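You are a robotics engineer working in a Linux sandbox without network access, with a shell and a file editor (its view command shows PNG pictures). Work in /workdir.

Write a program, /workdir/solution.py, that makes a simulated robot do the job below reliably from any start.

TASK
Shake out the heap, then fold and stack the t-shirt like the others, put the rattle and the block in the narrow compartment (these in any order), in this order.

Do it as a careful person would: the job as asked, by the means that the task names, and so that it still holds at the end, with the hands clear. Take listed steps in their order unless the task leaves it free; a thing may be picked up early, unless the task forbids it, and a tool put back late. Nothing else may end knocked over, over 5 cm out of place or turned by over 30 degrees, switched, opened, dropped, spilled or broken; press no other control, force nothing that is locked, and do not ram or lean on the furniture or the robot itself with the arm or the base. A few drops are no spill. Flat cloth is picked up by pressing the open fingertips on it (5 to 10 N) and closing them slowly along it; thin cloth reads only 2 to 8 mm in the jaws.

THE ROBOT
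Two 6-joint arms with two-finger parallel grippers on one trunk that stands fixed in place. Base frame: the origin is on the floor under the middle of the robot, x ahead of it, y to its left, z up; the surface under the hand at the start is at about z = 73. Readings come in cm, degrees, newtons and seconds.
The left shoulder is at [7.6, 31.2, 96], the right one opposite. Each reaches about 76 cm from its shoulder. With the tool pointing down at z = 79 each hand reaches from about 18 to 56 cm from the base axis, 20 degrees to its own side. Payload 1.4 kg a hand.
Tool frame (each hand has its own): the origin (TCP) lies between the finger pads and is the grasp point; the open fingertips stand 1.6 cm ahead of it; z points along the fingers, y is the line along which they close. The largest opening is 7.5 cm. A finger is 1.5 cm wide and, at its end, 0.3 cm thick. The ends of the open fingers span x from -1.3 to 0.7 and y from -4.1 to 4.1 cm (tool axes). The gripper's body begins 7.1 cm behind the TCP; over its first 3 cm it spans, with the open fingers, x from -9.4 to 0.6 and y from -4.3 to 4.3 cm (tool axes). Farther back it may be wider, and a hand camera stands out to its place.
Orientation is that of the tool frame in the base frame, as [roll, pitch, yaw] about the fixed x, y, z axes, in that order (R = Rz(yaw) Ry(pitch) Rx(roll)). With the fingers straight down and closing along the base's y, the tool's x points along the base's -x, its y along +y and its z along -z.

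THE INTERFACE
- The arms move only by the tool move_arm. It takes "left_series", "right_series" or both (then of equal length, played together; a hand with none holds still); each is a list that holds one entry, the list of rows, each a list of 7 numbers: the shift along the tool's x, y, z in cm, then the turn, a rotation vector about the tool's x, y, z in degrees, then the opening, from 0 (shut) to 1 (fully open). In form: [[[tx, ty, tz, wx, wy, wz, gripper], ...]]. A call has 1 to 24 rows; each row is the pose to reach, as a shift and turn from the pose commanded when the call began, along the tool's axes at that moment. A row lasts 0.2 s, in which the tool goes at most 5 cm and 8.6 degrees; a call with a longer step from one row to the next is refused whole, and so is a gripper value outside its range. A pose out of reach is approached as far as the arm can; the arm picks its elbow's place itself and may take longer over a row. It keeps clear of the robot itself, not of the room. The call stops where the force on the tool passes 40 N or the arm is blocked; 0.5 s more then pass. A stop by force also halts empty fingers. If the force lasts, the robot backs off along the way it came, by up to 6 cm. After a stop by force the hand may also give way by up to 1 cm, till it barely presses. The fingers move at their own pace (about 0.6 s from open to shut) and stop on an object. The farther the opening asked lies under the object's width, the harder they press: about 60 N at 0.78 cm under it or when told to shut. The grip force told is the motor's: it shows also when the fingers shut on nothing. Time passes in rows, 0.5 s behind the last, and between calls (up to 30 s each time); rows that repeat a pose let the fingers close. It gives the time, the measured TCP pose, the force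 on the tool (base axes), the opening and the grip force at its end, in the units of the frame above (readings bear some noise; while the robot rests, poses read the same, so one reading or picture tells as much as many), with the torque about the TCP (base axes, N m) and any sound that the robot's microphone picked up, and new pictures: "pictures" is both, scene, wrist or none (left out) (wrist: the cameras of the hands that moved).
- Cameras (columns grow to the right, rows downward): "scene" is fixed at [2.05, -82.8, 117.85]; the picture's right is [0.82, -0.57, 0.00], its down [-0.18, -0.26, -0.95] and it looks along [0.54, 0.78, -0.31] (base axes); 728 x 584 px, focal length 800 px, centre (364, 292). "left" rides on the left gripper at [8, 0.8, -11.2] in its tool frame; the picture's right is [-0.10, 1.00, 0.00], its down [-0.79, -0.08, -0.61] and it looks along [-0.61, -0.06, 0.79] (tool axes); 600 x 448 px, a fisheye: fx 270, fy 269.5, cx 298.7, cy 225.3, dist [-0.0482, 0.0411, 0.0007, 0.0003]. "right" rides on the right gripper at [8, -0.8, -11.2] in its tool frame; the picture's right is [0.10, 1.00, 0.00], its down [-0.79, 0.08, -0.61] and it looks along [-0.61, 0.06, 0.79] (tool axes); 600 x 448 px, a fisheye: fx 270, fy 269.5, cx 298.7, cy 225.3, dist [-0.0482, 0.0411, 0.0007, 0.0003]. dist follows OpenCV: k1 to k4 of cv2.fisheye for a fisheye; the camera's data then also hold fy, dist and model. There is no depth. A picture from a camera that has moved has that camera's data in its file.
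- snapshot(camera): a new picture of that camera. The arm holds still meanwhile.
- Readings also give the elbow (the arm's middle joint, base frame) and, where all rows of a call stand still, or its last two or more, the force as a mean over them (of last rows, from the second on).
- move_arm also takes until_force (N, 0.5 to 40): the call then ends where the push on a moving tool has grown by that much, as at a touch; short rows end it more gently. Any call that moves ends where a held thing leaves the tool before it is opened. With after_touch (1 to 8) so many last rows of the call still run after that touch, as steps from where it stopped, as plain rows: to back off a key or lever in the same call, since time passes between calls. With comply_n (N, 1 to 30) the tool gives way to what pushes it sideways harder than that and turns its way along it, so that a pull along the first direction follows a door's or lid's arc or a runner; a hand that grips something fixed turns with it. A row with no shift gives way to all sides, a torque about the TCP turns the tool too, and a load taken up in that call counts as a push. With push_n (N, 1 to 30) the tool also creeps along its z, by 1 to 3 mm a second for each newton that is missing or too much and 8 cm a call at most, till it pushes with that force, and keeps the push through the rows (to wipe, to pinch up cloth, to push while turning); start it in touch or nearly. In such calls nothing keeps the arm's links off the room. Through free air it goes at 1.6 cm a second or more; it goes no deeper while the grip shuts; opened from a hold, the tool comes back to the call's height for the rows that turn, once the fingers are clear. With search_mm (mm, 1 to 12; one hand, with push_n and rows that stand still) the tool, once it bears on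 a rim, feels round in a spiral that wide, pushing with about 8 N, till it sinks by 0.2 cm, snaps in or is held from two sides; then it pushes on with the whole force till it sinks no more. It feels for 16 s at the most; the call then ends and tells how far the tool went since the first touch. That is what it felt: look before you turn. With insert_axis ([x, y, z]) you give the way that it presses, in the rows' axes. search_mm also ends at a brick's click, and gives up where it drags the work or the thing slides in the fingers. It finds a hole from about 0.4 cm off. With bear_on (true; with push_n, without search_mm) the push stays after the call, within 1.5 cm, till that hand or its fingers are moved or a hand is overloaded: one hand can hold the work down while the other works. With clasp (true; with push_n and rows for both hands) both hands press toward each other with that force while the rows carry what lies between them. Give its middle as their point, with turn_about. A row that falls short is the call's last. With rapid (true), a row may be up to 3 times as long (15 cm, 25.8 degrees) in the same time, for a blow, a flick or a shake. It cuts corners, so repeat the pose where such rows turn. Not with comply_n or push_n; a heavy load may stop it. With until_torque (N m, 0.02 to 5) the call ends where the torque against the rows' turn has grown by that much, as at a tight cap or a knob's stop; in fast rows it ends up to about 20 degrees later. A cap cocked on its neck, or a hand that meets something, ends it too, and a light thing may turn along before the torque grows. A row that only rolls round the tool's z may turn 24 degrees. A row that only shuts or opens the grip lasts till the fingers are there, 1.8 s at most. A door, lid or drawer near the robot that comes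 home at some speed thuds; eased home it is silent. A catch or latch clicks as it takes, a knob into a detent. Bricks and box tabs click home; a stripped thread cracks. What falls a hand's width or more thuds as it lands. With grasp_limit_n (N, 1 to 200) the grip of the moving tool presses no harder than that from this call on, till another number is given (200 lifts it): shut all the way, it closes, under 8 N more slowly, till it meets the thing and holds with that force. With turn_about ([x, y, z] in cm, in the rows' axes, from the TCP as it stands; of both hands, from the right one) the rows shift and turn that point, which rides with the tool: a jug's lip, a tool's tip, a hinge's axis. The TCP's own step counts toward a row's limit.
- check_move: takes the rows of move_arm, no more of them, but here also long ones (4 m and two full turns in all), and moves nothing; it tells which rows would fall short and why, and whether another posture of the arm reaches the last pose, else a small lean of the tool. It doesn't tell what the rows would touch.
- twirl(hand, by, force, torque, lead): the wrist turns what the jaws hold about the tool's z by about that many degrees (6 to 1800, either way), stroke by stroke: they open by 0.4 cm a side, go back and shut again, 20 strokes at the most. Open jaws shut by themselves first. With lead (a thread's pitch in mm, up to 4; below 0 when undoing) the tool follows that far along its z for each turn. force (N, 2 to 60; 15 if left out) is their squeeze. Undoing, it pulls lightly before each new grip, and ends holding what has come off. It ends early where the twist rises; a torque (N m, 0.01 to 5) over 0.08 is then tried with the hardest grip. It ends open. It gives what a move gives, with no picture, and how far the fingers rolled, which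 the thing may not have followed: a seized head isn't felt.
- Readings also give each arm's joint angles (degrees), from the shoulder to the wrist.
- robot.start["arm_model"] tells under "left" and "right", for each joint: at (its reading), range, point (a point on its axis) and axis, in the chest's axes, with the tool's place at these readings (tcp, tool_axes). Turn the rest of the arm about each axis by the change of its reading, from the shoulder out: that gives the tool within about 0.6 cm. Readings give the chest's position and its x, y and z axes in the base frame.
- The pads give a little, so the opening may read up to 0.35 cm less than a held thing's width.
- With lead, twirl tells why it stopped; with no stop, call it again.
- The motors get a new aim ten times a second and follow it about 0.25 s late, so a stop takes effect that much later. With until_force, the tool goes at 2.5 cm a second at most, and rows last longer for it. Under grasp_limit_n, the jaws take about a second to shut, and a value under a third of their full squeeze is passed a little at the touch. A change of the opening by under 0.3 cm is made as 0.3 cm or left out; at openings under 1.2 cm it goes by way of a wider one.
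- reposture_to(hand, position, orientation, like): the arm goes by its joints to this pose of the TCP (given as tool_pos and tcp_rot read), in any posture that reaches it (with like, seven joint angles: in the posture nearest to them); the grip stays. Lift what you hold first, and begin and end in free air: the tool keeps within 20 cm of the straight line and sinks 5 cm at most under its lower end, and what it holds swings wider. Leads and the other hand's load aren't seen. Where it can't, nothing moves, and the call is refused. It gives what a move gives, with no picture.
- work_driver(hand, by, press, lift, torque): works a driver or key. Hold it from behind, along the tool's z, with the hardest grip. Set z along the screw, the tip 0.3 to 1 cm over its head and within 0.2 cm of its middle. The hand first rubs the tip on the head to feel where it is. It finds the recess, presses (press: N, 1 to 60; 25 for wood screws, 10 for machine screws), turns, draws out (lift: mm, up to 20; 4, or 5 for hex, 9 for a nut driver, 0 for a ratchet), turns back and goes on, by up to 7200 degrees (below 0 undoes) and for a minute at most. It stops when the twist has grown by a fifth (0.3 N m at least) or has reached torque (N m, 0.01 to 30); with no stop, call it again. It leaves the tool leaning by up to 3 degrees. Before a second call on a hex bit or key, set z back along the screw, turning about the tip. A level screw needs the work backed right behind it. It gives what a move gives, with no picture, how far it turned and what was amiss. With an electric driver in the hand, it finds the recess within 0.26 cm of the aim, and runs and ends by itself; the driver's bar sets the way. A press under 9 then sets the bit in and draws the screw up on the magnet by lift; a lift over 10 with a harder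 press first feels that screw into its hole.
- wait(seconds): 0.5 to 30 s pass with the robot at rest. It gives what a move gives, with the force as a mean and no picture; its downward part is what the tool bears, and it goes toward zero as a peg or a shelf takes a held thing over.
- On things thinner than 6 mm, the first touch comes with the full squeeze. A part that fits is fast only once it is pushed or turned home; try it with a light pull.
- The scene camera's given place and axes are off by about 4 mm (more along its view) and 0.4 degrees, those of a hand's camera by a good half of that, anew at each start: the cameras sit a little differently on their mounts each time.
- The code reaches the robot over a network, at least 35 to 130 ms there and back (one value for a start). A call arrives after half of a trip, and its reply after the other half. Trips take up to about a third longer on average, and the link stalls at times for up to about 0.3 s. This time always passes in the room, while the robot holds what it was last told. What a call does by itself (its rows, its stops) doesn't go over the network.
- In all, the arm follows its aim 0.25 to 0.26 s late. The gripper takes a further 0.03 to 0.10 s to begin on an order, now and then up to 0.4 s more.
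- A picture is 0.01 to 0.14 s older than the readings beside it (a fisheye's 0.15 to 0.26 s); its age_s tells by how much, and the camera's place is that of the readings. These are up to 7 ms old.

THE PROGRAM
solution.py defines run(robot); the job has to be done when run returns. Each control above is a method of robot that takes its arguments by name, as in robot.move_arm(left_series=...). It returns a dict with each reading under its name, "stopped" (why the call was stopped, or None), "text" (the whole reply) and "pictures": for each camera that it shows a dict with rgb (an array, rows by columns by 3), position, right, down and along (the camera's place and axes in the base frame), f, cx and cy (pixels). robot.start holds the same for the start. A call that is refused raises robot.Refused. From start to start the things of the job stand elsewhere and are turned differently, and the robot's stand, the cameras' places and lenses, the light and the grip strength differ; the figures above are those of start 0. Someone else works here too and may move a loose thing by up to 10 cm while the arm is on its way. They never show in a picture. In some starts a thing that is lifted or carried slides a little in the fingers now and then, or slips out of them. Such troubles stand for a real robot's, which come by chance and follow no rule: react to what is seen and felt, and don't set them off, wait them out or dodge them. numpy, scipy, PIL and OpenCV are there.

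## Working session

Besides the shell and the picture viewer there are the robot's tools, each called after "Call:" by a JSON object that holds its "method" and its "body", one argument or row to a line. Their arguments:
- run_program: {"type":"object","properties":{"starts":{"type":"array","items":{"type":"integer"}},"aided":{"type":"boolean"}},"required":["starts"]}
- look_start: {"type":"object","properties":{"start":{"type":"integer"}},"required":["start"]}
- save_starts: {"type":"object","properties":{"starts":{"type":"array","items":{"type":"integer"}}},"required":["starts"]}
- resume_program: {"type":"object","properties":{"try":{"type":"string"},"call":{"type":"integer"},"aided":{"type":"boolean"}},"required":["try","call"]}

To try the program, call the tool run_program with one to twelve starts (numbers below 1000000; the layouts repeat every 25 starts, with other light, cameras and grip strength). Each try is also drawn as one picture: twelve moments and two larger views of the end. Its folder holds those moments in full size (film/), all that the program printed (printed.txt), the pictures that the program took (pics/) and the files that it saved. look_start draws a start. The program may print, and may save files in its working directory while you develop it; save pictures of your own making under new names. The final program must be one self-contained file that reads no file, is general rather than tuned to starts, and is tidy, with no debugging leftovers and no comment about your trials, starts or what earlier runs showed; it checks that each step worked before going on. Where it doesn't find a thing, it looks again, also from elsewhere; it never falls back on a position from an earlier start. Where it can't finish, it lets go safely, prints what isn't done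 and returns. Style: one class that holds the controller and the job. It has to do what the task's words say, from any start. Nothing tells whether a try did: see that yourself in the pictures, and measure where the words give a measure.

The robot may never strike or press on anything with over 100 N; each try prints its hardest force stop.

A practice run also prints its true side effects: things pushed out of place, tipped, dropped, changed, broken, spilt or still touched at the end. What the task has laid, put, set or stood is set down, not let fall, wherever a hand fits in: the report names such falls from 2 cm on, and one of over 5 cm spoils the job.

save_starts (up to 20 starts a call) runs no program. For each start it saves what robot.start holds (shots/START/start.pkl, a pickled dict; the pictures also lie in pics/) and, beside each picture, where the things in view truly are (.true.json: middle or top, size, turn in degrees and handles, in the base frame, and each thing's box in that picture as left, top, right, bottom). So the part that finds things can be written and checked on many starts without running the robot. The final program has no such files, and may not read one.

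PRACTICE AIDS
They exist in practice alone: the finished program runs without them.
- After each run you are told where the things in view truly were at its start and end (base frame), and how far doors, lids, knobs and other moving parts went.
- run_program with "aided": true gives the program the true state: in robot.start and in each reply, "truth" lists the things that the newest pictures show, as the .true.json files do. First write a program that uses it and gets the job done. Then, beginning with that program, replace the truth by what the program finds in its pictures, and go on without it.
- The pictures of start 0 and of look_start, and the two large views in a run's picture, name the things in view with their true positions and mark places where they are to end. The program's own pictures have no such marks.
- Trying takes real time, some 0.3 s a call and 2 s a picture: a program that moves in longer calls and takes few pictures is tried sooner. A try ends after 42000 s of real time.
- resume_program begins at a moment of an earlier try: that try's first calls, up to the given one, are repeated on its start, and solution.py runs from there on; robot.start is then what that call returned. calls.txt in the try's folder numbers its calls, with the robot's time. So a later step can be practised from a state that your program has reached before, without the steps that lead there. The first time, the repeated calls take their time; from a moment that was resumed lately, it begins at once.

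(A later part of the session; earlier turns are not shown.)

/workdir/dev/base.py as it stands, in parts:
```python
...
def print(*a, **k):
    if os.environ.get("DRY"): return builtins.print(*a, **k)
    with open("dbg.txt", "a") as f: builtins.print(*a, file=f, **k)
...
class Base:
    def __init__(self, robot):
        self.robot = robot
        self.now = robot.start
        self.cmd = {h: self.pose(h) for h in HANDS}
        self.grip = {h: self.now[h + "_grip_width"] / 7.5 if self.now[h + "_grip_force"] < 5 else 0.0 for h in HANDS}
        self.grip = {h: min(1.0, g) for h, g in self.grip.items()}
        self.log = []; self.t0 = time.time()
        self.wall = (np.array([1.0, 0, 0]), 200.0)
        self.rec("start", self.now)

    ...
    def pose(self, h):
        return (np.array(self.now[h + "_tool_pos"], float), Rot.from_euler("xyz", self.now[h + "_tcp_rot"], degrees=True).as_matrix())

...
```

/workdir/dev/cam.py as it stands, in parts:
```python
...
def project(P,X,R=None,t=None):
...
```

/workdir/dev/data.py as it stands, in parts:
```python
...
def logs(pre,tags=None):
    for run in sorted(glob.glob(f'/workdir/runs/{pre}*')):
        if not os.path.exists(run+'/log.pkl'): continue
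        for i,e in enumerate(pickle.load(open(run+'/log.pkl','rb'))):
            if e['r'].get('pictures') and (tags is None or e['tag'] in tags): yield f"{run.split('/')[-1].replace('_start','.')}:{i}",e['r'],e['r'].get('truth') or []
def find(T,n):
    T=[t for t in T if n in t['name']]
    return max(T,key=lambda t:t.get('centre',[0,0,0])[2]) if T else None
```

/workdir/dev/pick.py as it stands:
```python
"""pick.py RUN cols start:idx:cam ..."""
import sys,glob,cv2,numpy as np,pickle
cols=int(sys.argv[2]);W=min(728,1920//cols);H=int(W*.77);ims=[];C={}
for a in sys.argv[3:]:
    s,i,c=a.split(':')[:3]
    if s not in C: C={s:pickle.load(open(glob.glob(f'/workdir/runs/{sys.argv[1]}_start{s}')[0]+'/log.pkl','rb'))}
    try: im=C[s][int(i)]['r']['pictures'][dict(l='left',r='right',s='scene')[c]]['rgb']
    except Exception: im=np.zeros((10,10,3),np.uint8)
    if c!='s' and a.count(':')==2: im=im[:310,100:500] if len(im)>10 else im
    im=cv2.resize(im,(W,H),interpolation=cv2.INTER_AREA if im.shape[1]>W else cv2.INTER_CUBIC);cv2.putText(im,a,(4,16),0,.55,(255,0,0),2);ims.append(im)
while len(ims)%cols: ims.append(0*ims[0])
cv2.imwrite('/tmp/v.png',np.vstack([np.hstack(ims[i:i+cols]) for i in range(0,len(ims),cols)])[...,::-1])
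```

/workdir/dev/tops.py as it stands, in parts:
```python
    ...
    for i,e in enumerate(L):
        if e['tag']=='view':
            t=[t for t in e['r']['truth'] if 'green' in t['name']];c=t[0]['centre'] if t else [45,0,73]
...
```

Call:
{"method": "run_program", "body": {
  "starts": [22,47,72,97,122,147,172,197,222,247,272,297],
  "aided": true
}}

```text
start 22: the program ran to its end; ended at 43 s after 18 calls; force stops 0; side effects: none; picture: runs/011_start22/film.png
truly, at the start (base frame, cm): green baby t-shirt middle [47.1, -4.9, 75.3], its own corners (two of the hem, then the upper outer ends) [[38.0, -4.9, 73.2], [43.6, -12.1, 74.5], [50.6, -14.7, 74.1], [45.9, 5.8, 73.1]], the middle of its top edge [56.8, -10.5, 74.5], 24% lying open; rattle middle [40.8, 39.3, 74.6], turned -101.0 degrees; narrow compartment top [65.1, -43.4, 73.6], turned -87.0 degrees; block middle [38.9, 22.0, 74.9], turned -47.0 degrees; folded baby t-shirt middle [47.4, -44.8, 76.6], turned -86.0 degrees; folded baby t-shirt middle [48.0, -44.1, 74.6], turned -88.0 degrees
truly, at the end (base frame, cm): green baby t-shirt middle [46.9, -4.0, 73.5], its own corners (two of the hem, then the upper outer ends) [[66.5, 10.7, 73.2], [66.0, -17.1, 74.0], [37.1, -26.0, 74.0], [35.2, 16.1, 73.5]], the middle of its top edge [33.7, -6.0, 73.2], 90% lying open; rattle middle [40.8, 39.3, 74.6], turned -101.0 degrees; narrow compartment top [65.1, -43.4, 73.6], turned -87.0 degrees; block middle [38.9, 22.0, 74.9], turned -47.0 degrees
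truly, parts that move: light switch rocker turns from -7 (shut) to 7 (open) degrees: -7 at the start, -7 to -7 on the way, -7 at the end

start 47: the program ran to its end; ended at 45 s after 18 calls; force stops 0; side effects: none; picture: runs/011_start47/film.png
truly, at the start (base frame, cm): green baby t-shirt middle [47.1, -4.9, 75.3], its own corners (two of the hem, then the upper outer ends) [[38.0, -4.8, 73.2], [43.6, -12.1, 74.5], [50.6, -14.7, 74.1], [45.9, 5.8, 73.1]], the middle of its top edge [56.9, -10.5, 74.5], 24% lying open; rattle middle [40.7, 39.3, 74.6], turned -101.0 degrees; narrow compartment top [65.1, -43.3, 73.6], turned -87.0 degrees; block middle [38.9, 22.0, 74.9], turned -47.0 degrees
truly, at the end (base frame, cm): green baby t-shirt middle [47.9, -4.0, 73.6], its own corners (two of the hem, then the upper outer ends) [[67.3, 10.2, 73.4], [66.8, -18.5, 74.0], [38.5, -25.4, 73.2], [37.3, 17.1, 73.7]], the middle of its top edge [35.3, -5.4, 73.1], 87% lying open; rattle middle [40.7, 39.3, 74.6], turned -101.0 degrees; narrow compartment top [65.1, -43.3, 73.6], turned -87.0 degrees; block middle [38.9, 22.0, 74.9], turned -47.0 degrees
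truly, parts that move: light switch rocker turns from -7 (shut) to 7 (open) degrees: -7 at the start, -7 to -7 on the way, -7 at the end

start 72: the program ran to its end; ended at 44 s after 18 calls; force stops 0; side effects: none; picture: runs/011_start72/film.png
truly, at the start (base frame, cm): green baby t-shirt middle [47.1, -4.9, 75.3], its own corners (two of the hem, then the upper outer ends) [[38.0, -4.8, 73.2], [43.6, -12.1, 74.5], [50.6, -14.7, 74.1], [45.9, 5.8, 73.1]], the middle of its top edge [56.9, -10.5, 74.5], 24% lying open; rattle middle [40.7, 39.3, 74.6], turned -101.0 degrees; narrow compartment top [65.1, -43.3, 73.6], turned -87.0 degrees; block middle [38.9, 22.0, 74.9], turned -47.0 degrees
truly, at the end (base frame, cm): green baby t-shirt middle [47.1, -4.4, 73.8], its own corners (two of the hem, then the upper outer ends) [[67.1, 9.5, 73.2], [66.0, -18.8, 74.0], [34.3, -21.9, 74.3], [36.9, 14.8, 73.4]], the middle of its top edge [39.4, -5.7, 73.2], 82% lying open; rattle middle [40.7, 39.3, 74.6], turned -101.0 degrees; narrow compartment top [65.1, -43.3, 73.6], turned -87.0 degrees; block middle [38.9, 22.0, 74.9], turned -47.0 degrees
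truly, parts that move: light switch rocker turns from -7 (shut) to 7 (open) degrees: -7 at the start, -7 to -7 on the way, -7 at the end

start 97: the program ran to its end; ended at 154 s after 61 calls; force stops 0; side effects: none; picture: runs/011_start97/film.png
truly, at the start (base frame, cm): green baby t-shirt middle [47.1, -4.9, 75.3], its own corners (two of the hem, then the upper outer ends) [[38.0, -4.9, 73.2], [43.6, -12.1, 74.5], [50.6, -14.7, 74.1], [45.9, 5.8, 73.1]], the middle of its top edge [56.8, -10.5, 74.5], 24% lying open; rattle middle [40.8, 39.3, 74.6], turned -101.0 degrees; narrow compartment top [65.1, -43.4, 73.6], turned -87.0 degrees; block middle [38.9, 22.0, 74.9], turned -47.0 degrees; folded baby t-shirt middle [47.4, -44.8, 76.6], turned -86.0 degrees; folded baby t-shirt middle [48.0, -44.1, 74.6], turned -88.0 degrees
truly, at the end (base frame, cm): green baby t-shirt middle [46.9, -44.8, 79.7], its own corners (two of the hem, then the upper outer ends) [[42.8, -48.1, 78.2], [46.8, -48.2, 77.8], [60.7, -47.0, 76.5], [57.7, -38.2, 78.3]], the middle of its top edge [52.5, -44.0, 78.9], 27% lying open; rattle middle [40.8, 39.3, 74.6], turned -101.0 degrees; narrow compartment top [65.1, -43.4, 73.6], turned -87.0 degrees; block middle [38.9, 22.0, 74.9], turned -47.0 degrees; folded baby t-shirt middle [47.4, -44.8, 76.6], turned -86.0 degrees; folded baby t-shirt middle [48.0, -44.1, 74.6], turned -88.0 degrees; wooden gift tray middle [52.3, -44.1, 74.3], turned -87.0 degrees
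truly, parts that move: light switch rocker turns from -7 (shut) to 7 (open) degrees: -7 at the start, -7 to -7 on the way, -7 at the end

start 122: the program ran to its end; ended at 45 s after 18 calls; force stops 0; side effects: none; picture: runs/011_start122/film.png
truly, at the start (base frame, cm): green baby t-shirt middle [47.1, -4.9, 75.3], its own corners (two of the hem, then the upper outer ends) [[38.0, -4.8, 73.2], [43.6, -12.1, 74.5], [50.6, -14.7, 74.1], [45.9, 5.8, 73.1]], the middle of its top edge [56.9, -10.5, 74.5], 24% lying open; rattle middle [40.7, 39.3, 74.6], turned -101.0 degrees; narrow compartment top [65.1, -43.3, 73.6], turned -87.0 degrees; block middle [38.9, 22.0, 74.9], turned -47.0 degrees; folded baby t-shirt middle [47.4, -44.7, 76.6], turned -85.0 degrees; folded baby t-shirt middle [48.0, -44.1, 74.6], turned -88.0 degrees
truly, at the end (base frame, cm): green baby t-shirt middle [47.0, -3.6, 73.5], its own corners (two of the hem, then the upper outer ends) [[66.2, 10.1, 73.2], [65.5, -17.9, 73.4], [36.1, -25.0, 74.1], [36.8, 17.4, 74.3]], the middle of its top edge [38.8, -4.8, 73.2], 85% lying open; rattle middle [40.7, 39.3, 74.6], turned -101.0 degrees; narrow compartment top [65.1, -43.3, 73.6], turned -87.0 degrees; block middle [38.9, 22.0, 74.9], turned -47.0 degrees
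truly, parts that move: light switch rocker turns from -7 (shut) to 7 (open) degrees: -7 at the start, -7 to -7 on the way, -7 at the end

start 147: the program ran to its end; ended at 148 s after 62 calls; force stops 0; side effects: none; picture: runs/011_start147/film.png
truly, at the start (base frame, cm): green baby t-shirt middle [47.1, -4.9, 75.3], its own corners (two of the hem, then the upper outer ends) [[38.0, -4.8, 73.2], [43.6, -12.1, 74.5], [50.6, -14.7, 74.1], [45.9, 5.8, 73.1]], the middle of its top edge [56.9, -10.5, 74.5], 24% lying open; rattle middle [40.7, 39.3, 74.6], turned -101.0 degrees; narrow compartment top [65.1, -43.3, 73.6], turned -87.0 degrees; block middle [38.9, 22.0, 74.9], turned -47.0 degrees; folded baby t-shirt middle [47.4, -44.7, 76.6], turned -85.0 degrees; folded baby t-shirt middle [48.0, -44.1, 74.6], turned -88.0 degrees; wooden gift tray middle [52.3, -44.1, 74.3], turned -87.0 degrees
truly, at the end (base frame, cm): green baby t-shirt middle [50.8, -3.5, 73.9], its own corners (two of the hem, then the upper outer ends) [[68.5, -2.4, 74.2], [66.5, -1.5, 73.8], [41.7, -6.3, 75.7], [43.1, -2.8, 75.7]], the middle of its top edge [33.1, -2.4, 73.2], 49% lying open; rattle middle [40.7, 39.3, 74.6], turned -101.0 degrees; narrow compartment top [65.1, -43.3, 73.6], turned -87.0 degrees; block middle [38.9, 22.0, 74.9], turned -47.0 degrees; folded baby t-shirt middle [47.4, -44.7, 76.6], turned -85.0 degrees; folded baby t-shirt middle [48.0, -44.1, 74.6], turned -88.0 degrees; wooden gift tray middle [52.3, -44.1, 74.3], turned -87.0 degrees
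truly, parts that move: light switch rocker turns from -7 (shut) to 7 (open) degrees: -7 at the start, -7 to -7 on the way, -7 at the end

start 172: the program ran to its end; ended at 43 s after 18 calls; force stops 0; side effects: none; picture: runs/011_start172/film.png
truly, at the start (base frame, cm): green baby t-shirt middle [47.1, -4.9, 75.3], its own corners (two of the hem, then the upper outer ends) [[38.0, -4.8, 73.2], [43.6, -12.1, 74.5], [50.6, -14.7, 74.1], [45.9, 5.8, 73.1]], the middle of its top edge [56.9, -10.5, 74.5], 24% lying open; rattle middle [40.7, 39.3, 74.6], turned -101.0 degrees; narrow compartment top [65.1, -43.3, 73.6], turned -87.0 degrees; block middle [38.9, 22.0, 74.9], turned -47.0 degrees
truly, at the end (base frame, cm): green baby t-shirt middle [47.2, -4.9, 73.5], its own corners (two of the hem, then the upper outer ends) [[67.1, 9.8, 73.5], [66.4, -18.8, 74.2], [37.0, -27.2, 73.5], [36.0, 15.7, 73.4]], the middle of its top edge [35.2, -6.3, 73.2], 89% lying open; rattle middle [40.7, 39.3, 74.6], turned -101.0 degrees; narrow compartment top [65.1, -43.3, 73.6], turned -87.0 degrees; block middle [38.9, 22.0, 74.9], turned -47.0 degrees
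truly, parts that move: light switch rocker turns from -7 (shut) to 7 (open) degrees: -7 at the start, -7 to -7 on the way, -7 at the end

start 197: the program ran to its end; ended at 48 s after 18 calls; force stops 0; side effects: none; picture: runs/011_start197/film.png
truly, at the start (base frame, cm): green baby t-shirt middle [47.1, -4.9, 75.3], its own corners (two of the hem, then the upper outer ends) [[38.0, -4.9, 73.2], [43.6, -12.1, 74.5], [50.6, -14.7, 74.1], [45.9, 5.8, 73.1]], the middle of its top edge [56.8, -10.5, 74.5], 24% lying open; rattle middle [40.8, 39.3, 74.6], turned -101.0 degrees; narrow compartment top [65.1, -43.4, 73.6], turned -87.0 degrees; block middle [38.9, 22.0, 74.9], turned -47.0 degrees; folded baby t-shirt middle [47.4, -44.8, 76.6], turned -86.0 degrees; folded baby t-shirt middle [48.0, -44.1, 74.6], turned -88.0 degrees
truly, at the end (base frame, cm): green baby t-shirt middle [47.9, -4.4, 73.7], its own corners (two of the hem, then the upper outer ends) [[66.9, 9.9, 73.4], [65.8, -17.2, 73.6], [38.0, -25.6, 73.1], [40.7, 15.8, 73.1]], the middle of its top edge [37.7, -5.4, 73.2], 79% lying open; rattle middle [40.8, 39.3, 74.6], turned -101.0 degrees; narrow compartment top [65.1, -43.4, 73.6], turned -87.0 degrees; block middle [38.9, 22.0, 74.9], turned -47.0 degrees
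truly, parts that move: light switch rocker turns from -7 (shut) to 7 (open) degrees: -7 at the start, -7 to -7 on the way, -7 at the end

start 222: the program ran to its end; ended at 44 s after 18 calls; force stops 0; side effects: none; picture: runs/011_start222/film.png
truly, at the start (base frame, cm): green baby t-shirt middle [47.1, -4.9, 75.3], its own corners (two of the hem, then the upper outer ends) [[38.0, -4.9, 73.2], [43.6, -12.1, 74.5], [50.6, -14.7, 74.1], [45.9, 5.8, 73.1]], the middle of its top edge [56.8, -10.5, 74.5], 24% lying open; rattle middle [40.8, 39.3, 74.6], turned -101.0 degrees; narrow compartment top [65.1, -43.4, 73.6], turned -87.0 degrees; block middle [38.9, 22.0, 74.9], turned -47.0 degrees; folded baby t-shirt middle [47.4, -44.8, 76.6], turned -86.0 degrees; folded baby t-shirt middle [48.0, -44.1, 74.6], turned -88.0 degrees
truly, at the end (base frame, cm): green baby t-shirt middle [47.1, -3.5, 73.7], its own corners (two of the hem, then the upper outer ends) [[67.3, 9.9, 73.2], [65.6, -18.0, 74.3], [34.6, -21.1, 74.2], [37.9, 15.1, 73.1]], the middle of its top edge [39.5, -2.8, 73.1], 83% lying open; rattle middle [40.8, 39.3, 74.6], turned -101.0 degrees; narrow compartment top [65.1, -43.4, 73.6], turned -87.0 degrees; block middle [38.9, 22.0, 74.9], turned -47.0 degrees
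truly, parts that move: light switch rocker turns from -7 (shut) to 7 (open) degrees: -7 at the start, -7 to -7 on the way, -7 at the end

start 247: the program ran to its end; ended at 44 s after 18 calls; force stops 0; side effects: none; picture: runs/011_start247/film.png
truly, at the start (base frame, cm): green baby t-shirt middle [47.1, -4.9, 75.3], its own corners (two of the hem, then the upper outer ends) [[38.0, -4.9, 73.2], [43.6, -12.1, 74.5], [50.6, -14.7, 74.1], [45.9, 5.8, 73.1]], the middle of its top edge [56.8, -10.5, 74.5], 24% lying open; rattle middle [40.8, 39.3, 74.6], turned -101.0 degrees; narrow compartment top [65.1, -43.4, 73.6], turned -87.0 degrees; block middle [38.9, 22.0, 74.9], turned -47.0 degrees; folded baby t-shirt middle [47.4, -44.8, 76.6], turned -86.0 degrees; folded baby t-shirt middle [48.0, -44.1, 74.6], turned -88.0 degrees
truly, at the end (base frame, cm): green baby t-shirt middle [47.4, -4.7, 73.6], its own corners (two of the hem, then the upper outer ends) [[66.8, 9.3, 74.0], [66.0, -18.2, 74.0], [36.3, -26.5, 73.7], [43.8, 14.3, 73.1]], the middle of its top edge [36.1, -7.6, 73.3], 83% lying open; rattle middle [40.8, 39.3, 74.6], turned -101.0 degrees; narrow compartment top [65.1, -43.4, 73.6], turned -87.0 degrees; block middle [38.9, 22.0, 74.9], turned -47.0 degrees
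truly, parts that move: light switch rocker turns from -7 (shut) to 7 (open) degrees: -7 at the start, -7 to -7 on the way, -7 at the end

start 272: the program ran to its end; ended at 49 s after 18 calls; force stops 0; side effects: none; picture: runs/011_start272/film.png
truly, at the start (base frame, cm): green baby t-shirt middle [47.1, -4.9, 75.3], its own corners (two of the hem, then the upper outer ends) [[38.0, -4.9, 73.2], [43.6, -12.1, 74.5], [50.6, -14.7, 74.1], [45.9, 5.8, 73.1]], the middle of its top edge [56.8, -10.5, 74.5], 24% lying open; rattle middle [40.8, 39.3, 74.6], turned -101.0 degrees; narrow compartment top [65.1, -43.4, 73.6], turned -87.0 degrees; block middle [38.9, 22.0, 74.9], turned -47.0 degrees; folded baby t-shirt middle [47.4, -44.8, 76.6], turned -86.0 degrees; folded baby t-shirt middle [48.0, -44.1, 74.6], turned -88.0 degrees
truly, at the end (base frame, cm): green baby t-shirt middle [47.2, -3.7, 73.6], its own corners (two of the hem, then the upper outer ends) [[66.4, 9.1, 73.8], [66.4, -17.3, 73.9], [36.6, -24.9, 74.3], [36.7, 17.4, 74.1]], the middle of its top edge [35.0, -5.7, 73.2], 88% lying open; rattle middle [40.8, 39.3, 74.6], turned -101.0 degrees; narrow compartment top [65.1, -43.4, 73.6], turned -87.0 degrees; block middle [38.9, 22.0, 74.9], turned -47.0 degrees
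truly, parts that move: light switch rocker turns from -7 (shut) to 7 (open) degrees: -7 at the start, -7 to -7 on the way, -7 at the end

start 297: the program ran to its end; ended at 159 s after 61 calls; force stops 0; side effects: none; picture: runs/011_start297/film.png
truly, at the start (base frame, cm): green baby t-shirt middle [47.1, -4.9, 75.3], its own corners (two of the hem, then the upper outer ends) [[38.0, -4.9, 73.2], [43.6, -12.1, 74.5], [50.6, -14.7, 74.1], [45.9, 5.8, 73.1]], the middle of its top edge [56.8, -10.5, 74.5], 24% lying open; rattle middle [40.8, 39.3, 74.6], turned -101.0 degrees; narrow compartment top [65.1, -43.4, 73.6], turned -87.0 degrees; block middle [38.9, 22.0, 74.9], turned -47.0 degrees
truly, at the end (base frame, cm): green baby t-shirt middle [53.5, -44.3, 79.0], its own corners (two of the hem, then the upper outer ends) [[53.0, -38.6, 78.5], [46.6, -43.7, 78.7], [60.6, -54.4, 74.6], [64.7, -37.0, 73.8]], the middle of its top edge [53.1, -36.9, 78.4], 29% lying open; rattle middle [40.8, 39.3, 74.6], turned -101.0 degrees; narrow compartment top [65.1, -43.4, 73.6], turned -87.0 degrees; block middle [38.9, 22.0, 74.9], turned -47.0 degrees; folded baby t-shirt middle [47.4, -44.8, 76.6], turned -86.0 degrees; folded baby t-shirt middle [48.0, -44.1, 74.6], turned -88.0 degrees; wooden gift tray middle [52.3, -44.1, 74.3], turned -87.0 degrees
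truly, parts that move: light switch rocker turns from -7 (shut) to 7 (open) degrees: -7 at the start, -7 to -7 on the way, -7 at the end
```

```bash
cd /workdir/dev; python tops.py 011 "[1]" 6 25; cp /tmp/v.png /tmp/a.png; for s in 97 147 297; do python tops.py 011_start$s "[2,3,4,5]" 1 22; cp /tmp/v.png /tmp/b$s.png; done; python -c "
import cv2,numpy as np;a=cv2.imread('/tmp/a.png');b=[cv2.imread(f'/tmp/b{s}.png') for s in (97,147,297)]
t=[cv2.resize(x[i*480:i*480+480],(320,320),interpolation=cv2.INTER_AREA) for x in b for i in range(4)]
cv2.imwrite('/tmp/v.png',np.vstack([a,np.hstack(t[:6]),np.hstack(t[6:])]))"
```

```text
Traceback (most recent call last):
  File "/workdir/dev/tops.py", line 13, in <module>
    P=min([P for k,P in e['r']['pictures'].items() if k!='scene'],key=lambda P:np.linalg.norm(project(P,c)-[300,90]))
ValueError: min() iterable argument is empty
Traceback (most recent call last):
  File "/workdir/dev/tops.py", line 13, in <module>
    P=min([P for k,P in e['r']['pictures'].items() if k!='scene'],key=lambda P:np.linalg.norm(project(P,c)-[300,90]))
ValueError: min() iterable argument is empty
```

View /tmp/v.png

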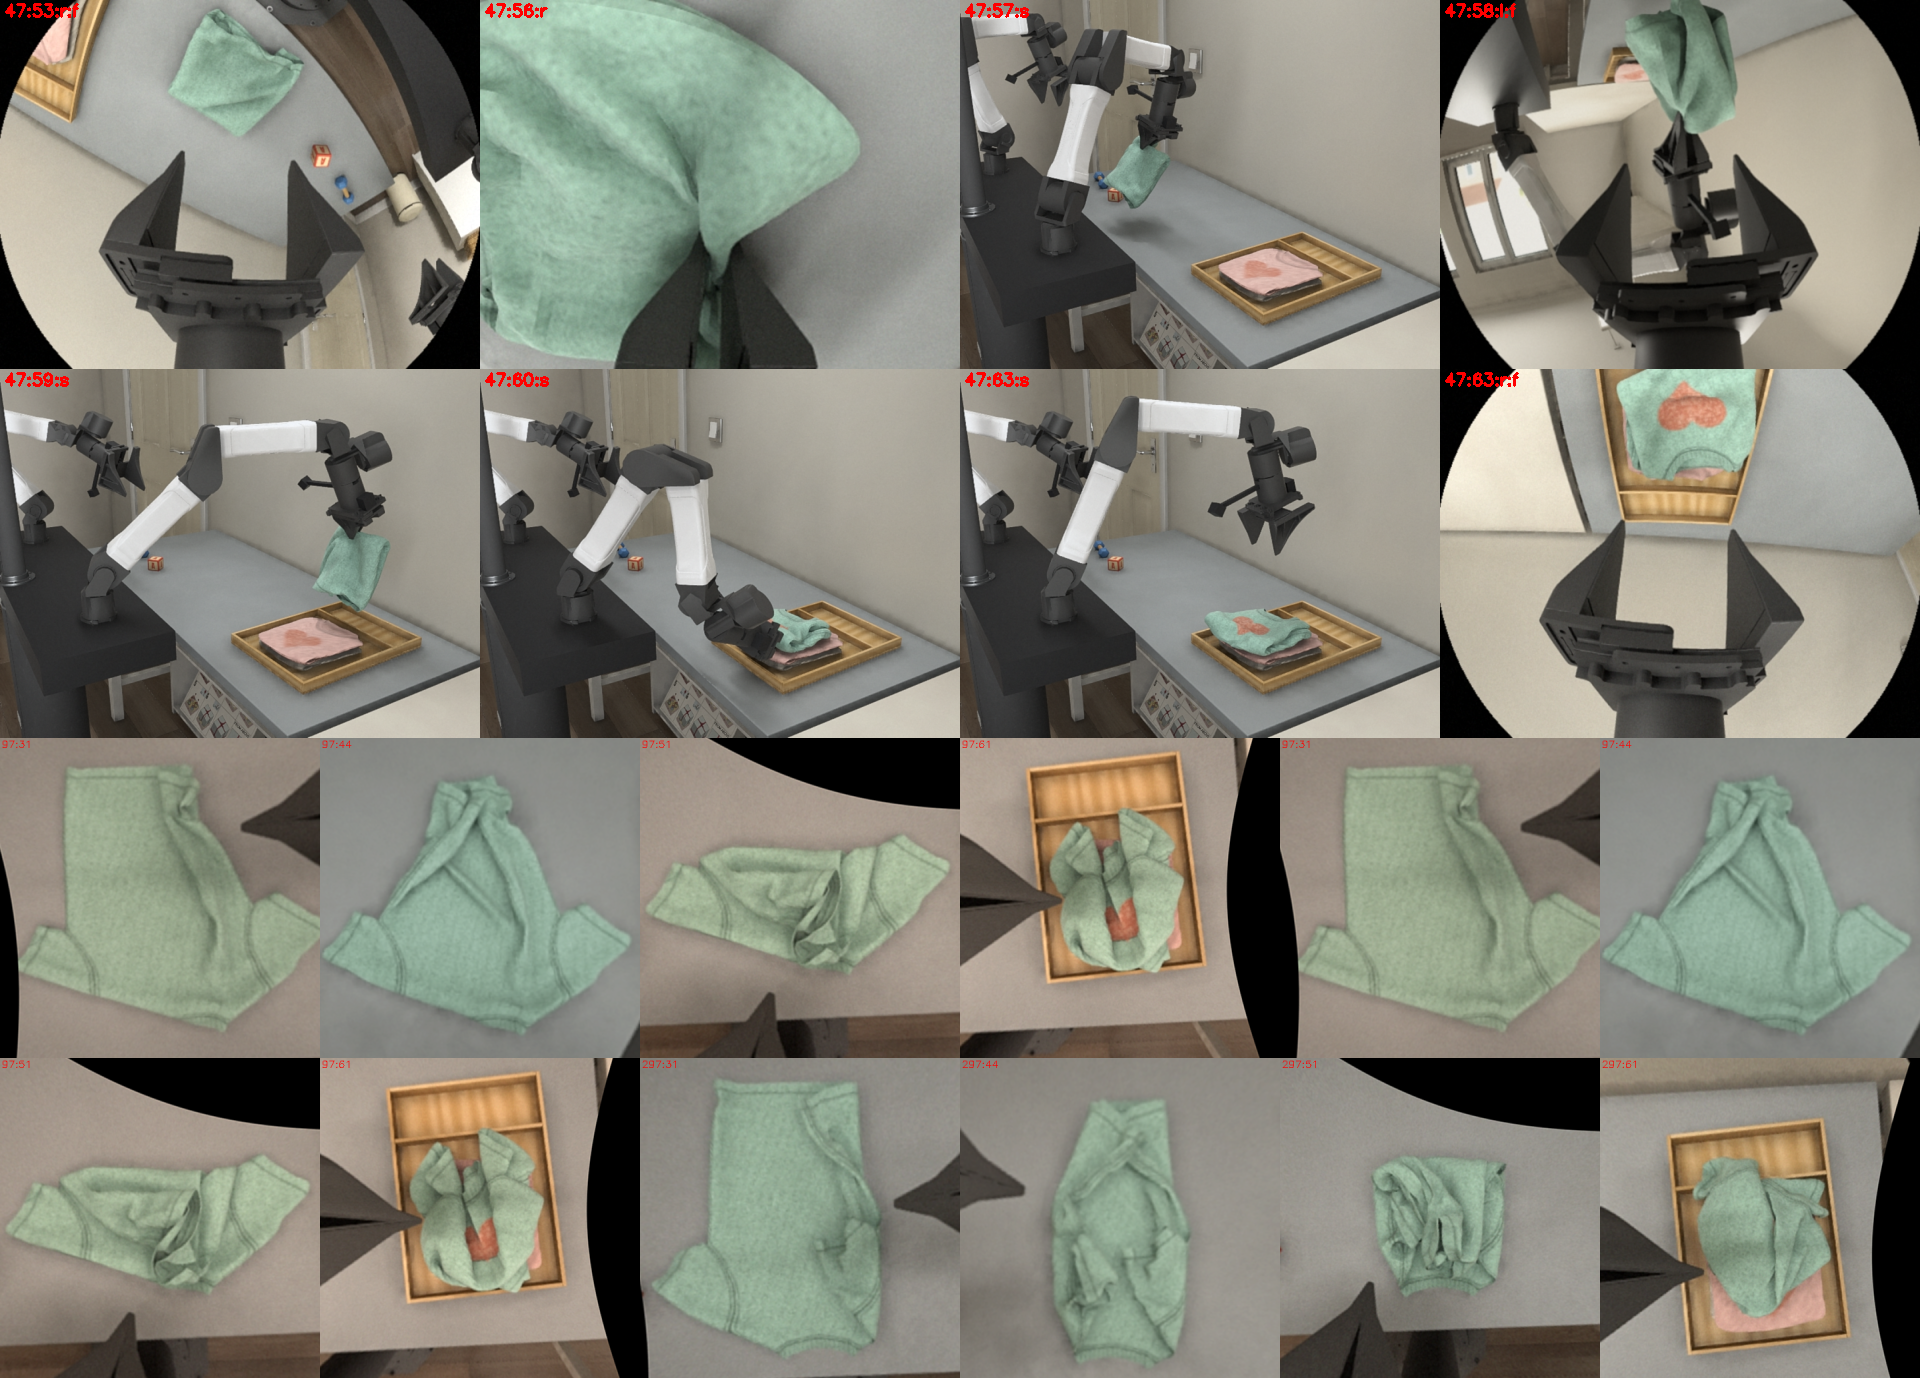

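```bash
cd /workdir/dev; sed -i "s/if e\['tag'\]=='view':/if e['tag']=='view' and e['r'].get('pictures') and any(k!='scene' for k in e['r']['pictures']):/" tops.py; rm /tmp/v.png; python tops.py 011 "[1]" 6 25; cp /tmp/v.png /tmp/a.png; python pick.py 011 6 97:14:s 147:14:s 122:14:s 22:14:s 147:31:r:f 147:44:l:f 97:22:r 97:28:r 147:22:r 297:22:r 297:28:r 297:35:l; python -c "
import cv2,numpy as np;cv2.imwrite('/tmp/v.png',np.vstack([cv2.imread('/tmp/a.png'),cv2.imread('/tmp/v.png')]))"; grep -E "SLEEVE|!!|IK" ../runs/011_start{97,147,297}/dbg.txt | cut -c1-250; grep -A1 -E "^[0-9]+ jaws" ../runs/011_start{97,147,297}/dbg.txt | grep -o "w [0-9.]* [0-9.]*" | tr '\n' ' '
```

```text
../runs/011_start97/dbg.txt:SLEEVE right -20.37012706965023 23.89106366753692
../runs/011_start97/dbg.txt:SLEEVE left 20.703198253052367 23.409454972186108
../runs/011_start147/dbg.txt:SLEEVE right -20.77303428006159 25.076304488488457
../runs/011_start147/dbg.txt:SLEEVE left 18.418159084140342 26.10117652427375
../runs/011_start147/dbg.txt:   IK/room stance right [65.3 -2.5 74.7] -99.0
../runs/011_start297/dbg.txt:SLEEVE right -20.250513929577913 24.416985595850488
../runs/011_start297/dbg.txt:SLEEVE left 20.95037103345543 24.28630176788041
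w 0.27 53.9 w 3.74 0.0 w 0.27 53.7 w 3.04 0.1 w 0.31 51.0 w 2.22 0.0 w 0.0 40.5 w 2.18 0.0 w 0.31 39.8 w 2.22 0.1 w 0.0 40.2 w 2.18 0.1 w 0.39 53.8 w 2.26 0.1 w 0.7 16.6 w 2.96 0.0 w 0.24 53.9 w 3.74 0.0 w 0.24 54.1 w 2.97 0.1 w 0.24 53.3 w 2.24 0.1 w 0.21 44.9 w 2.2 0.1 w 0.28 41.8 w 2.27 0.0 w 0.35 54.2 w 2.24 0.0 w 0.0 38.8 w 2.2 0.2 w 0.0 37.3 w 3.01 0.1 w 0.26 53.8 w 3.78 0.0 w 0.29 54.0 w 2.98 0.0 w 0.26 54.1 w 2.24 0.0 w 0.19 54.2 w 2.27 0.0 w 0.35 23.9 w 2.21 0.0 w 0.22 53.6 w 2.21 0.1 w 0.54 11.7 w 2.21 0.0 w 0.26 9.1 w 2.94 0.0 
```

View /tmp/v.png

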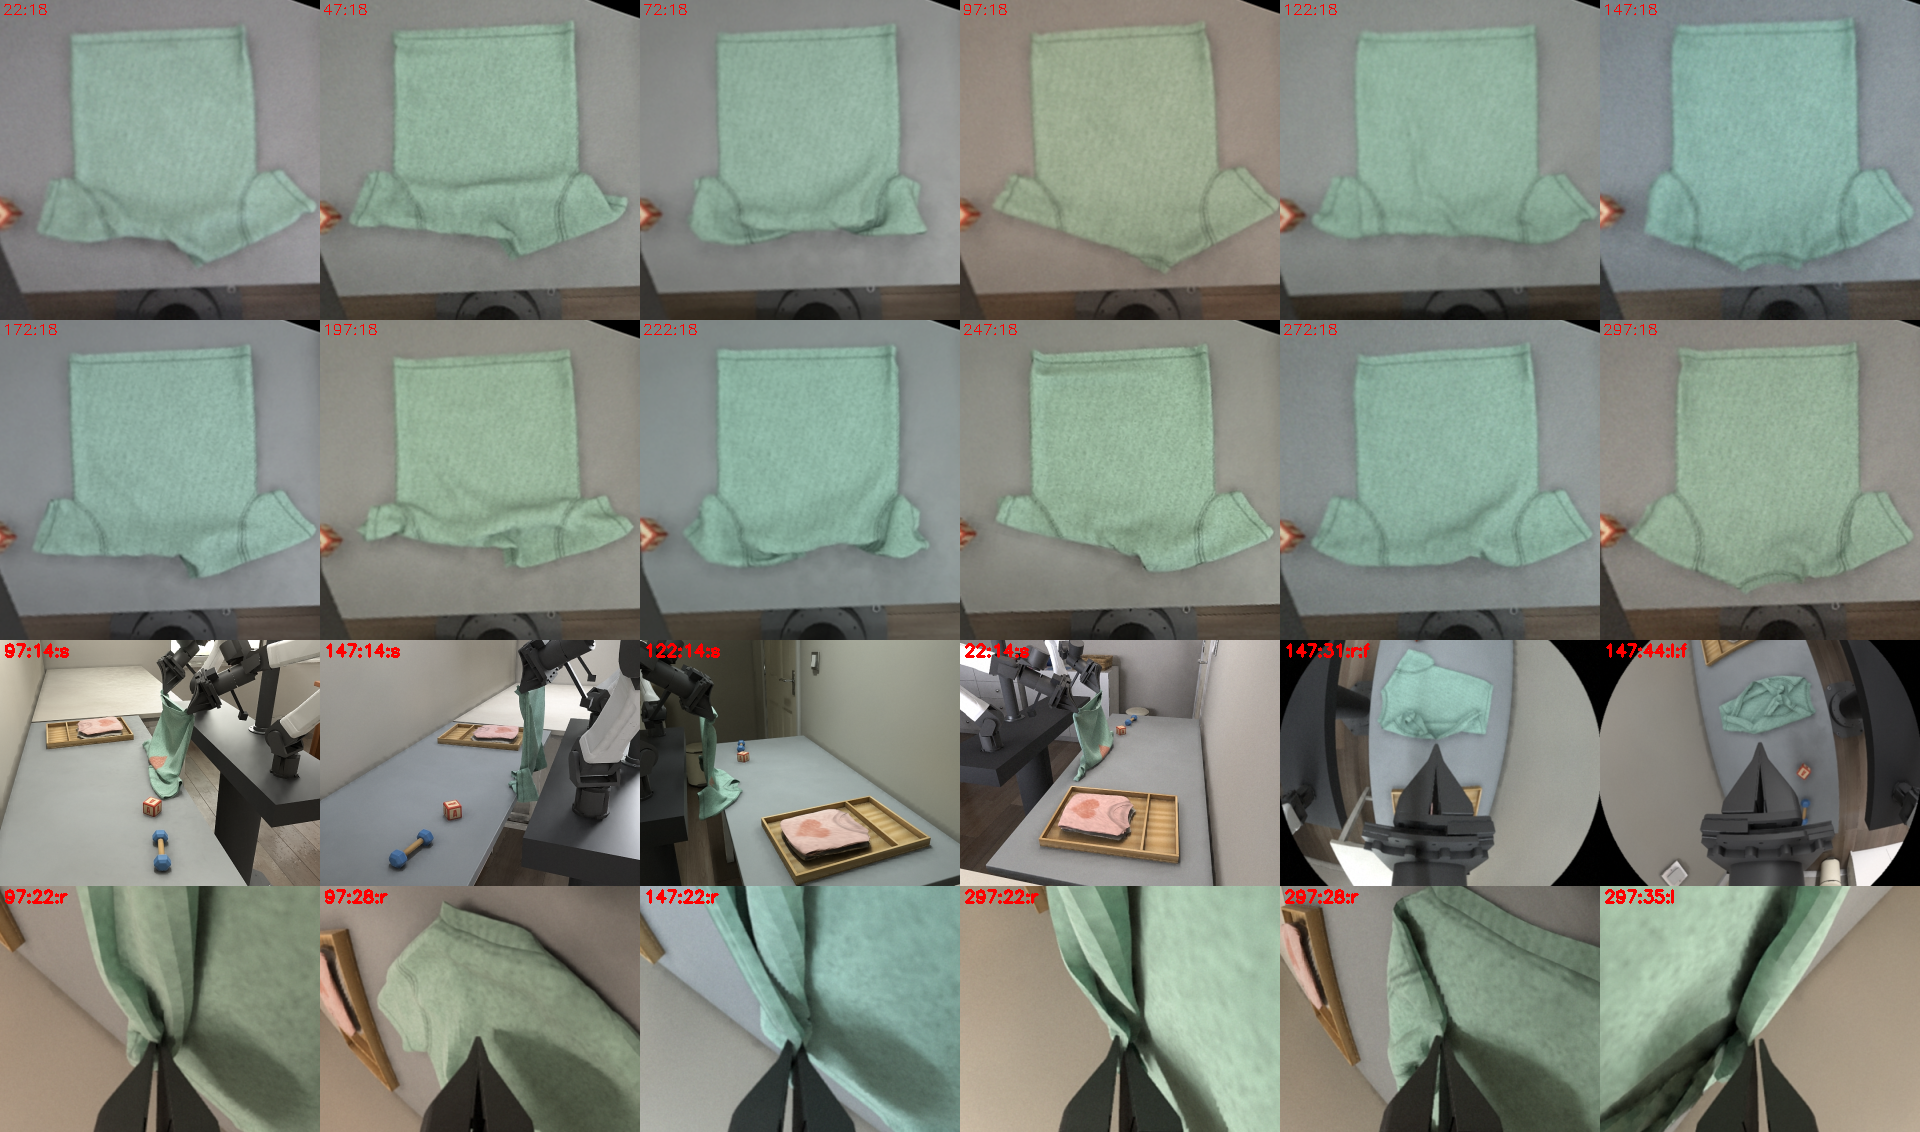

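```bash
cd /workdir/dev; for s in 97 297; do grep -E "^[0-9]+ |shirt " ../runs/011_start$s/dbg.txt | awk '/shirt/{print t, $0; next}{t=$1" "$2}' | cut -c1-175 | head -11; done; grep -A1 -E "^(19|20|21|22|23|24) " ../runs/011_start97/dbg.txt | cut -c1-170
```

```text
10 view     shirt [[54.5, 14.2, 73.2], [55.0, -14.6, 73.4], [32.9, -24.2, 73.2], [40.0, 18.5, 74.0]] neck [43.7, -3.4, 73.6] open 0.67 top 75.5 [[31.1, 17.9, 73.8], [31.4, -24
14 trace     shirt [[26.3, 8.3, 97.7], [26.5, -16.9, 97.2], [29.6, -25.8, 73.3], [34.8, 15.8, 73.3]] neck [30.4, -7.4, 73.2] open 0.31 top 98.7 [[28.1, 14.8, 77.1], [29.6, -25
18 view     shirt [[66.6, 10.3, 73.2], [66.1, -16.4, 73.7], [37.4, -26.7, 73.5], [41.0, 15.7, 73.1]] neck [31.3, -5.6, 73.2] open 0.9 top 74.9 [[37.4, -26.7, 73.5], [66.6, -16
24 trace     shirt [[68.3, 8.7, 73.2], [64.1, -9.5, 75.1], [44.0, -25.1, 73.5], [41.2, 15.7, 73.1]] neck [31.6, -6.0, 73.4] open 0.75 top 76.7 [[30.2, -10.8, 74.8], [45.2, -25
30 trace     shirt [[68.2, 8.7, 73.2], [64.2, -9.9, 75.0], [43.8, -26.7, 73.3], [41.2, 15.5, 73.1]] neck [32.2, -6.6, 73.4] open 0.78 top 76.8 [[30.8, -11.6, 74.6], [45.0, -27
31 view     shirt [[68.2, 8.7, 73.2], [64.2, -9.9, 75.0], [43.8, -26.7, 73.3], [41.2, 15.5, 73.1]] neck [32.2, -6.6, 73.4] open 0.78 top 76.8 [[30.8, -11.6, 74.6], [45.0, -27.
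37 trace     shirt [[64.2, -3.7, 75.1], [65.1, -9.0, 73.4], [43.8, -26.4, 73.3], [41.5, 15.9, 73.1]] neck [32.4, -5.8, 73.6] open 0.68 top 76.9 [[31.3, -10.8, 74.7], [45.0, -2
43 trace     shirt [[64.2, -3.7, 75.1], [65.1, -9.0, 73.4], [43.8, -26.4, 73.3], [41.7, 16.2, 73.1]] neck [32.6, -5.8, 73.5] open 0.68 top 76.9 [[31.3, -10.8, 74.7], [45.0, -2
44 view     shirt [[64.2, -3.7, 75.1], [65.1, -9.0, 73.4], [43.8, -26.4, 73.3], [41.7, 16.2, 73.1]] neck [32.6, -5.8, 73.5] open 0.68 top 76.9 [[31.3, -10.8, 74.7], [45.0, -26
50 trace     shirt [[40.1, -6.5, 76.3], [36.4, -7.8, 77.6], [45.7, -25.7, 73.3], [41.9, 16.3, 73.3]] neck [33.3, -5.8, 73.8] open 0.44 top 79.8 [[42.5, 17.2, 73.5], [40.2, -20
51 view     shirt [[40.0, -6.5, 76.3], [36.4, -7.7, 77.6], [45.7, -25.7, 73.3], [41.9, 16.3, 73.3]] neck [33.3, -5.8, 73.8] open 0.44 top 79.8 [[42.5, 17.2, 73.5], [40.2, -20.
10 view     shirt [[53.9, 15.2, 73.2], [56.0, -13.9, 73.5], [33.7, -24.9, 73.1], [39.4, 18.4, 73.7]] neck [44.0, -3.5, 73.6] open 0.67 top 75.2 [[30.8, 17.2, 73.8], [32.1, -25
14 trace     shirt [[26.7, 8.5, 105.9], [26.3, -16.9, 105.2], [23.5, -20.0, 74.0], [22.9, 13.4, 75.4]] neck [29.4, -4.8, 73.2] open 0.18 top 106.6 [[20.8, 12.1, 75.9], [19.3, 
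18 view     shirt [[66.8, 9.7, 74.3], [65.6, -18.0, 73.7], [35.2, -24.9, 73.6], [37.3, 18.0, 73.7]] neck [29.7, -4.0, 73.2] open 0.95 top 75.9 [[37.3, 18.0, 73.7], [35.2, -24.
24 trace     shirt [[67.8, 8.1, 74.3], [64.8, -4.2, 74.7], [41.7, -24.3, 73.6], [38.9, 17.2, 73.7]] neck [30.2, -4.6, 73.2] open 0.81 top 76.0 [[28.9, -9.5, 73.2], [42.8, -24.
30 trace     shirt [[67.8, 8.1, 74.3], [64.5, -4.3, 74.7], [43.9, -6.1, 75.3], [38.9, 17.2, 73.7]] neck [30.2, -4.8, 73.2] open 0.73 top 76.6 [[30.8, -12.3, 73.9], [66.7, -11.
31 view     shirt [[67.8, 8.1, 74.3], [64.5, -4.3, 74.7], [43.9, -6.1, 75.3], [38.9, 17.2, 73.7]] neck [30.2, -4.8, 73.2] open 0.73 top 76.6 [[30.8, -12.3, 73.9], [66.7, -11.6
37 trace     shirt [[62.4, -6.6, 75.4], [64.9, -3.4, 74.6], [44.7, -5.8, 75.3], [42.0, 16.9, 73.7]] neck [30.9, -4.1, 73.2] open 0.61 top 76.6 [[29.4, -9.0, 73.2], [48.5, -13.
43 trace     shirt [[61.5, -6.9, 76.2], [64.9, -3.4, 74.6], [44.7, -5.6, 75.3], [38.6, -0.4, 76.2]] neck [31.0, -3.3, 73.2] open 0.49 top 77.2 [[30.2, 1.7, 73.9], [31.1, -10.7
44 view     shirt [[61.5, -6.9, 76.2], [64.9, -3.4, 74.6], [44.7, -5.6, 75.3], [38.6, -0.4, 76.2]] neck [31.0, -3.3, 73.2] open 0.49 top 77.2 [[30.2, 1.7, 73.9], [31.1, -10.7,
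50 trace     shirt [[34.2, -5.6, 73.8], [35.3, -3.3, 76.3], [46.0, -5.1, 74.6], [38.8, -0.6, 74.9]] neck [32.3, -3.6, 73.2] open 0.27 top 82.0 [[32.7, -11.0, 74.0], [49.0, -13
51 view     shirt [[34.2, -5.6, 73.8], [35.3, -3.3, 76.3], [46.0, -5.1, 74.6], [38.8, -0.6, 74.9]] neck [32.3, -3.6, 73.2] open 0.27 top 82.0 [[32.7, -11.0, 74.0], [49.0, -13.
19 above wall 1077.5 clock 52.9 stop None
    left [ 26.1  39.4 104.1] err [0.2 0.1 0.1] [ 0.2 -0.2  0. ] F [0.8, -0.5, 0.2] w 3.74 0.1 [ 25. -18. 106.  72.   0.   0.]
--
20 down wall 1110.0 clock 55.6 stop None
    right [ 59.8 -16.   74.7] err [0.5 0.2 1.6] [ 0.5 -1.2  0.2] F [-2.5, -0.1, 4.9] w 3.71 0.0 [ 15.  72.  43.  45.  -3. -10.]
21 jaws wall 1135.9 clock 57.1 stop None
    right [ 60.  -15.9  74.8] err [0.7 0.3 1.6] [ 0.7 -1.8  0. ] F [0.1, 0.5, 5.0] w 0.31 51.0 [ 15.  72.  43.  45.  -3. -10.]
22 trace wall 1186.4 clock 59.9 stop None
    right [59.1 -5.4 76.3] err [0.1 0.  0.2] [ 0.7 -0.1 -0.3] F [-2.7, -2.7, 1.7] w 0.31 49.6 [ 36.  79.  37.  37. -44.  -1.]
23 jaws wall 1205.3 clock 60.8 stop None
    right [59.  -5.4 76.4] err [0.  0.  0.3] [ 0.2 -0.2 -0.3] F [-0.6, -1.7, 0.1] w 2.22 0.0 [ 36.  79.  37.  38. -44.  -1.]
24 trace wall 1233.1 clock 62.3 stop None
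    right [58.8 -2.1 84.4] err [-0.1 -0.2 -0.8] [-0.4  0.5  0.2] F [-1.9, -2.1, -0.5] w 2.22 0.0 [ 39.  69.  42.  35. -47.  -3.]
```

```bash
cd /workdir/dev; for s in 47 97 147 197 247 297; do echo -n "$s: "; grep -A1 -E "^[0-9]+ jaws" ../runs/009_start$s/dbg.txt | grep -o "w 0[0-9.]* " | tr '\n' ' '; echo; done
cat > seg.py <<'E'
import sys; from data import *
import numpy as np, cv2
from scipy.spatial.transform import Rotation as Rot
items=[]
for pre,tags in (('011_start97',None),('011_start147',None),('010_start122',None),('008',('view',)),('007',('view',))):
    for n,r,T in logs(pre,tags):
        for h in ('left','right'):
            if h in r['pictures'] and h+'_tool_pos' in r and find(T,'green') and np.linalg.norm(np.array(r[h+'_tool_pos'][:2])-find(T,'green')['centre'][:2])<28: items.append((n,h,r))
print(len(items)); items=items[::max(1,len(items)//12)][:12]; ims=[]
for n,h,r in items:
    P=r['pictures'][h]; L=np.log(cv2.GaussianBlur(P['rgb'].astype(np.float32),(0,0),1.2)+6)
    rr,bb=L[...,0]-L[...,1],L[...,2]-L[...,1]; g=-(.62*rr+.38*bb)
    im=P['rgb'].copy(); p=np.array(r[h+'_tool_pos']);R=Rot.from_euler('xyz',r[h+'_tcp_rot'],degrees=True).as_matrix(); w=r[h+'_grip_width']/2
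    for s in (1,-1):
        X=[[x,s*(w+y),1.7] for x in (-1.3,.7) for y in (-.1,.5)]+[[x,s*(w+y),-7.1] for x in (-9.4,.6) for y in (-.1,2.6)]
        cv2.polylines(im,[cv2.convexHull(project(P,p+np.array(X)@R.T).astype(np.int32))],True,(255,0,0),1)
    cv2.putText(im,n+h,(4,16),0,.6,(255,0,0),2)
    ims.append(np.hstack([im,cv2.applyColorMap(np.clip((g+.12)*700,0,255).astype(np.uint8),cv2.COLORMAP_JET)[...,::-1]])[:340])
cv2.imwrite('/tmp/v.png',cv2.resize(np.vstack([np.hstack(ims[i:i+3]) for i in range(0,12,3)]),None,fx=.53,fy=.53,interpolation=cv2.INTER_AREA)[...,::-1])
E
python seg.py
```

```text
47: w 0.3  w 0.19  w 0.57  w 0.0  w 0.22  w 0.19  w 0.27  w 0.46  
97: w 0.23  w 0.31  w 0.2  w 0.0  w 0.31  w 0.39  w 0.66  
147: w 0.21  w 0.21  w 0.32  w 0.0  w 0.38  w 0.0  w 0.0  w 0.32  
197: w 0.21  w 0.21  w 0.42  w 0.0  w 0.47  w 0.0  w 0.0  w 0.49  
247: w 0.26  w 0.26  w 0.3  w 0.0  w 0.22  w 0.0  w 0.07  w 0.37  
297: w 0.22  w 0.26  w 0.38  w 0.0  w 0.32  w 0.42  w 0.0  
93
```

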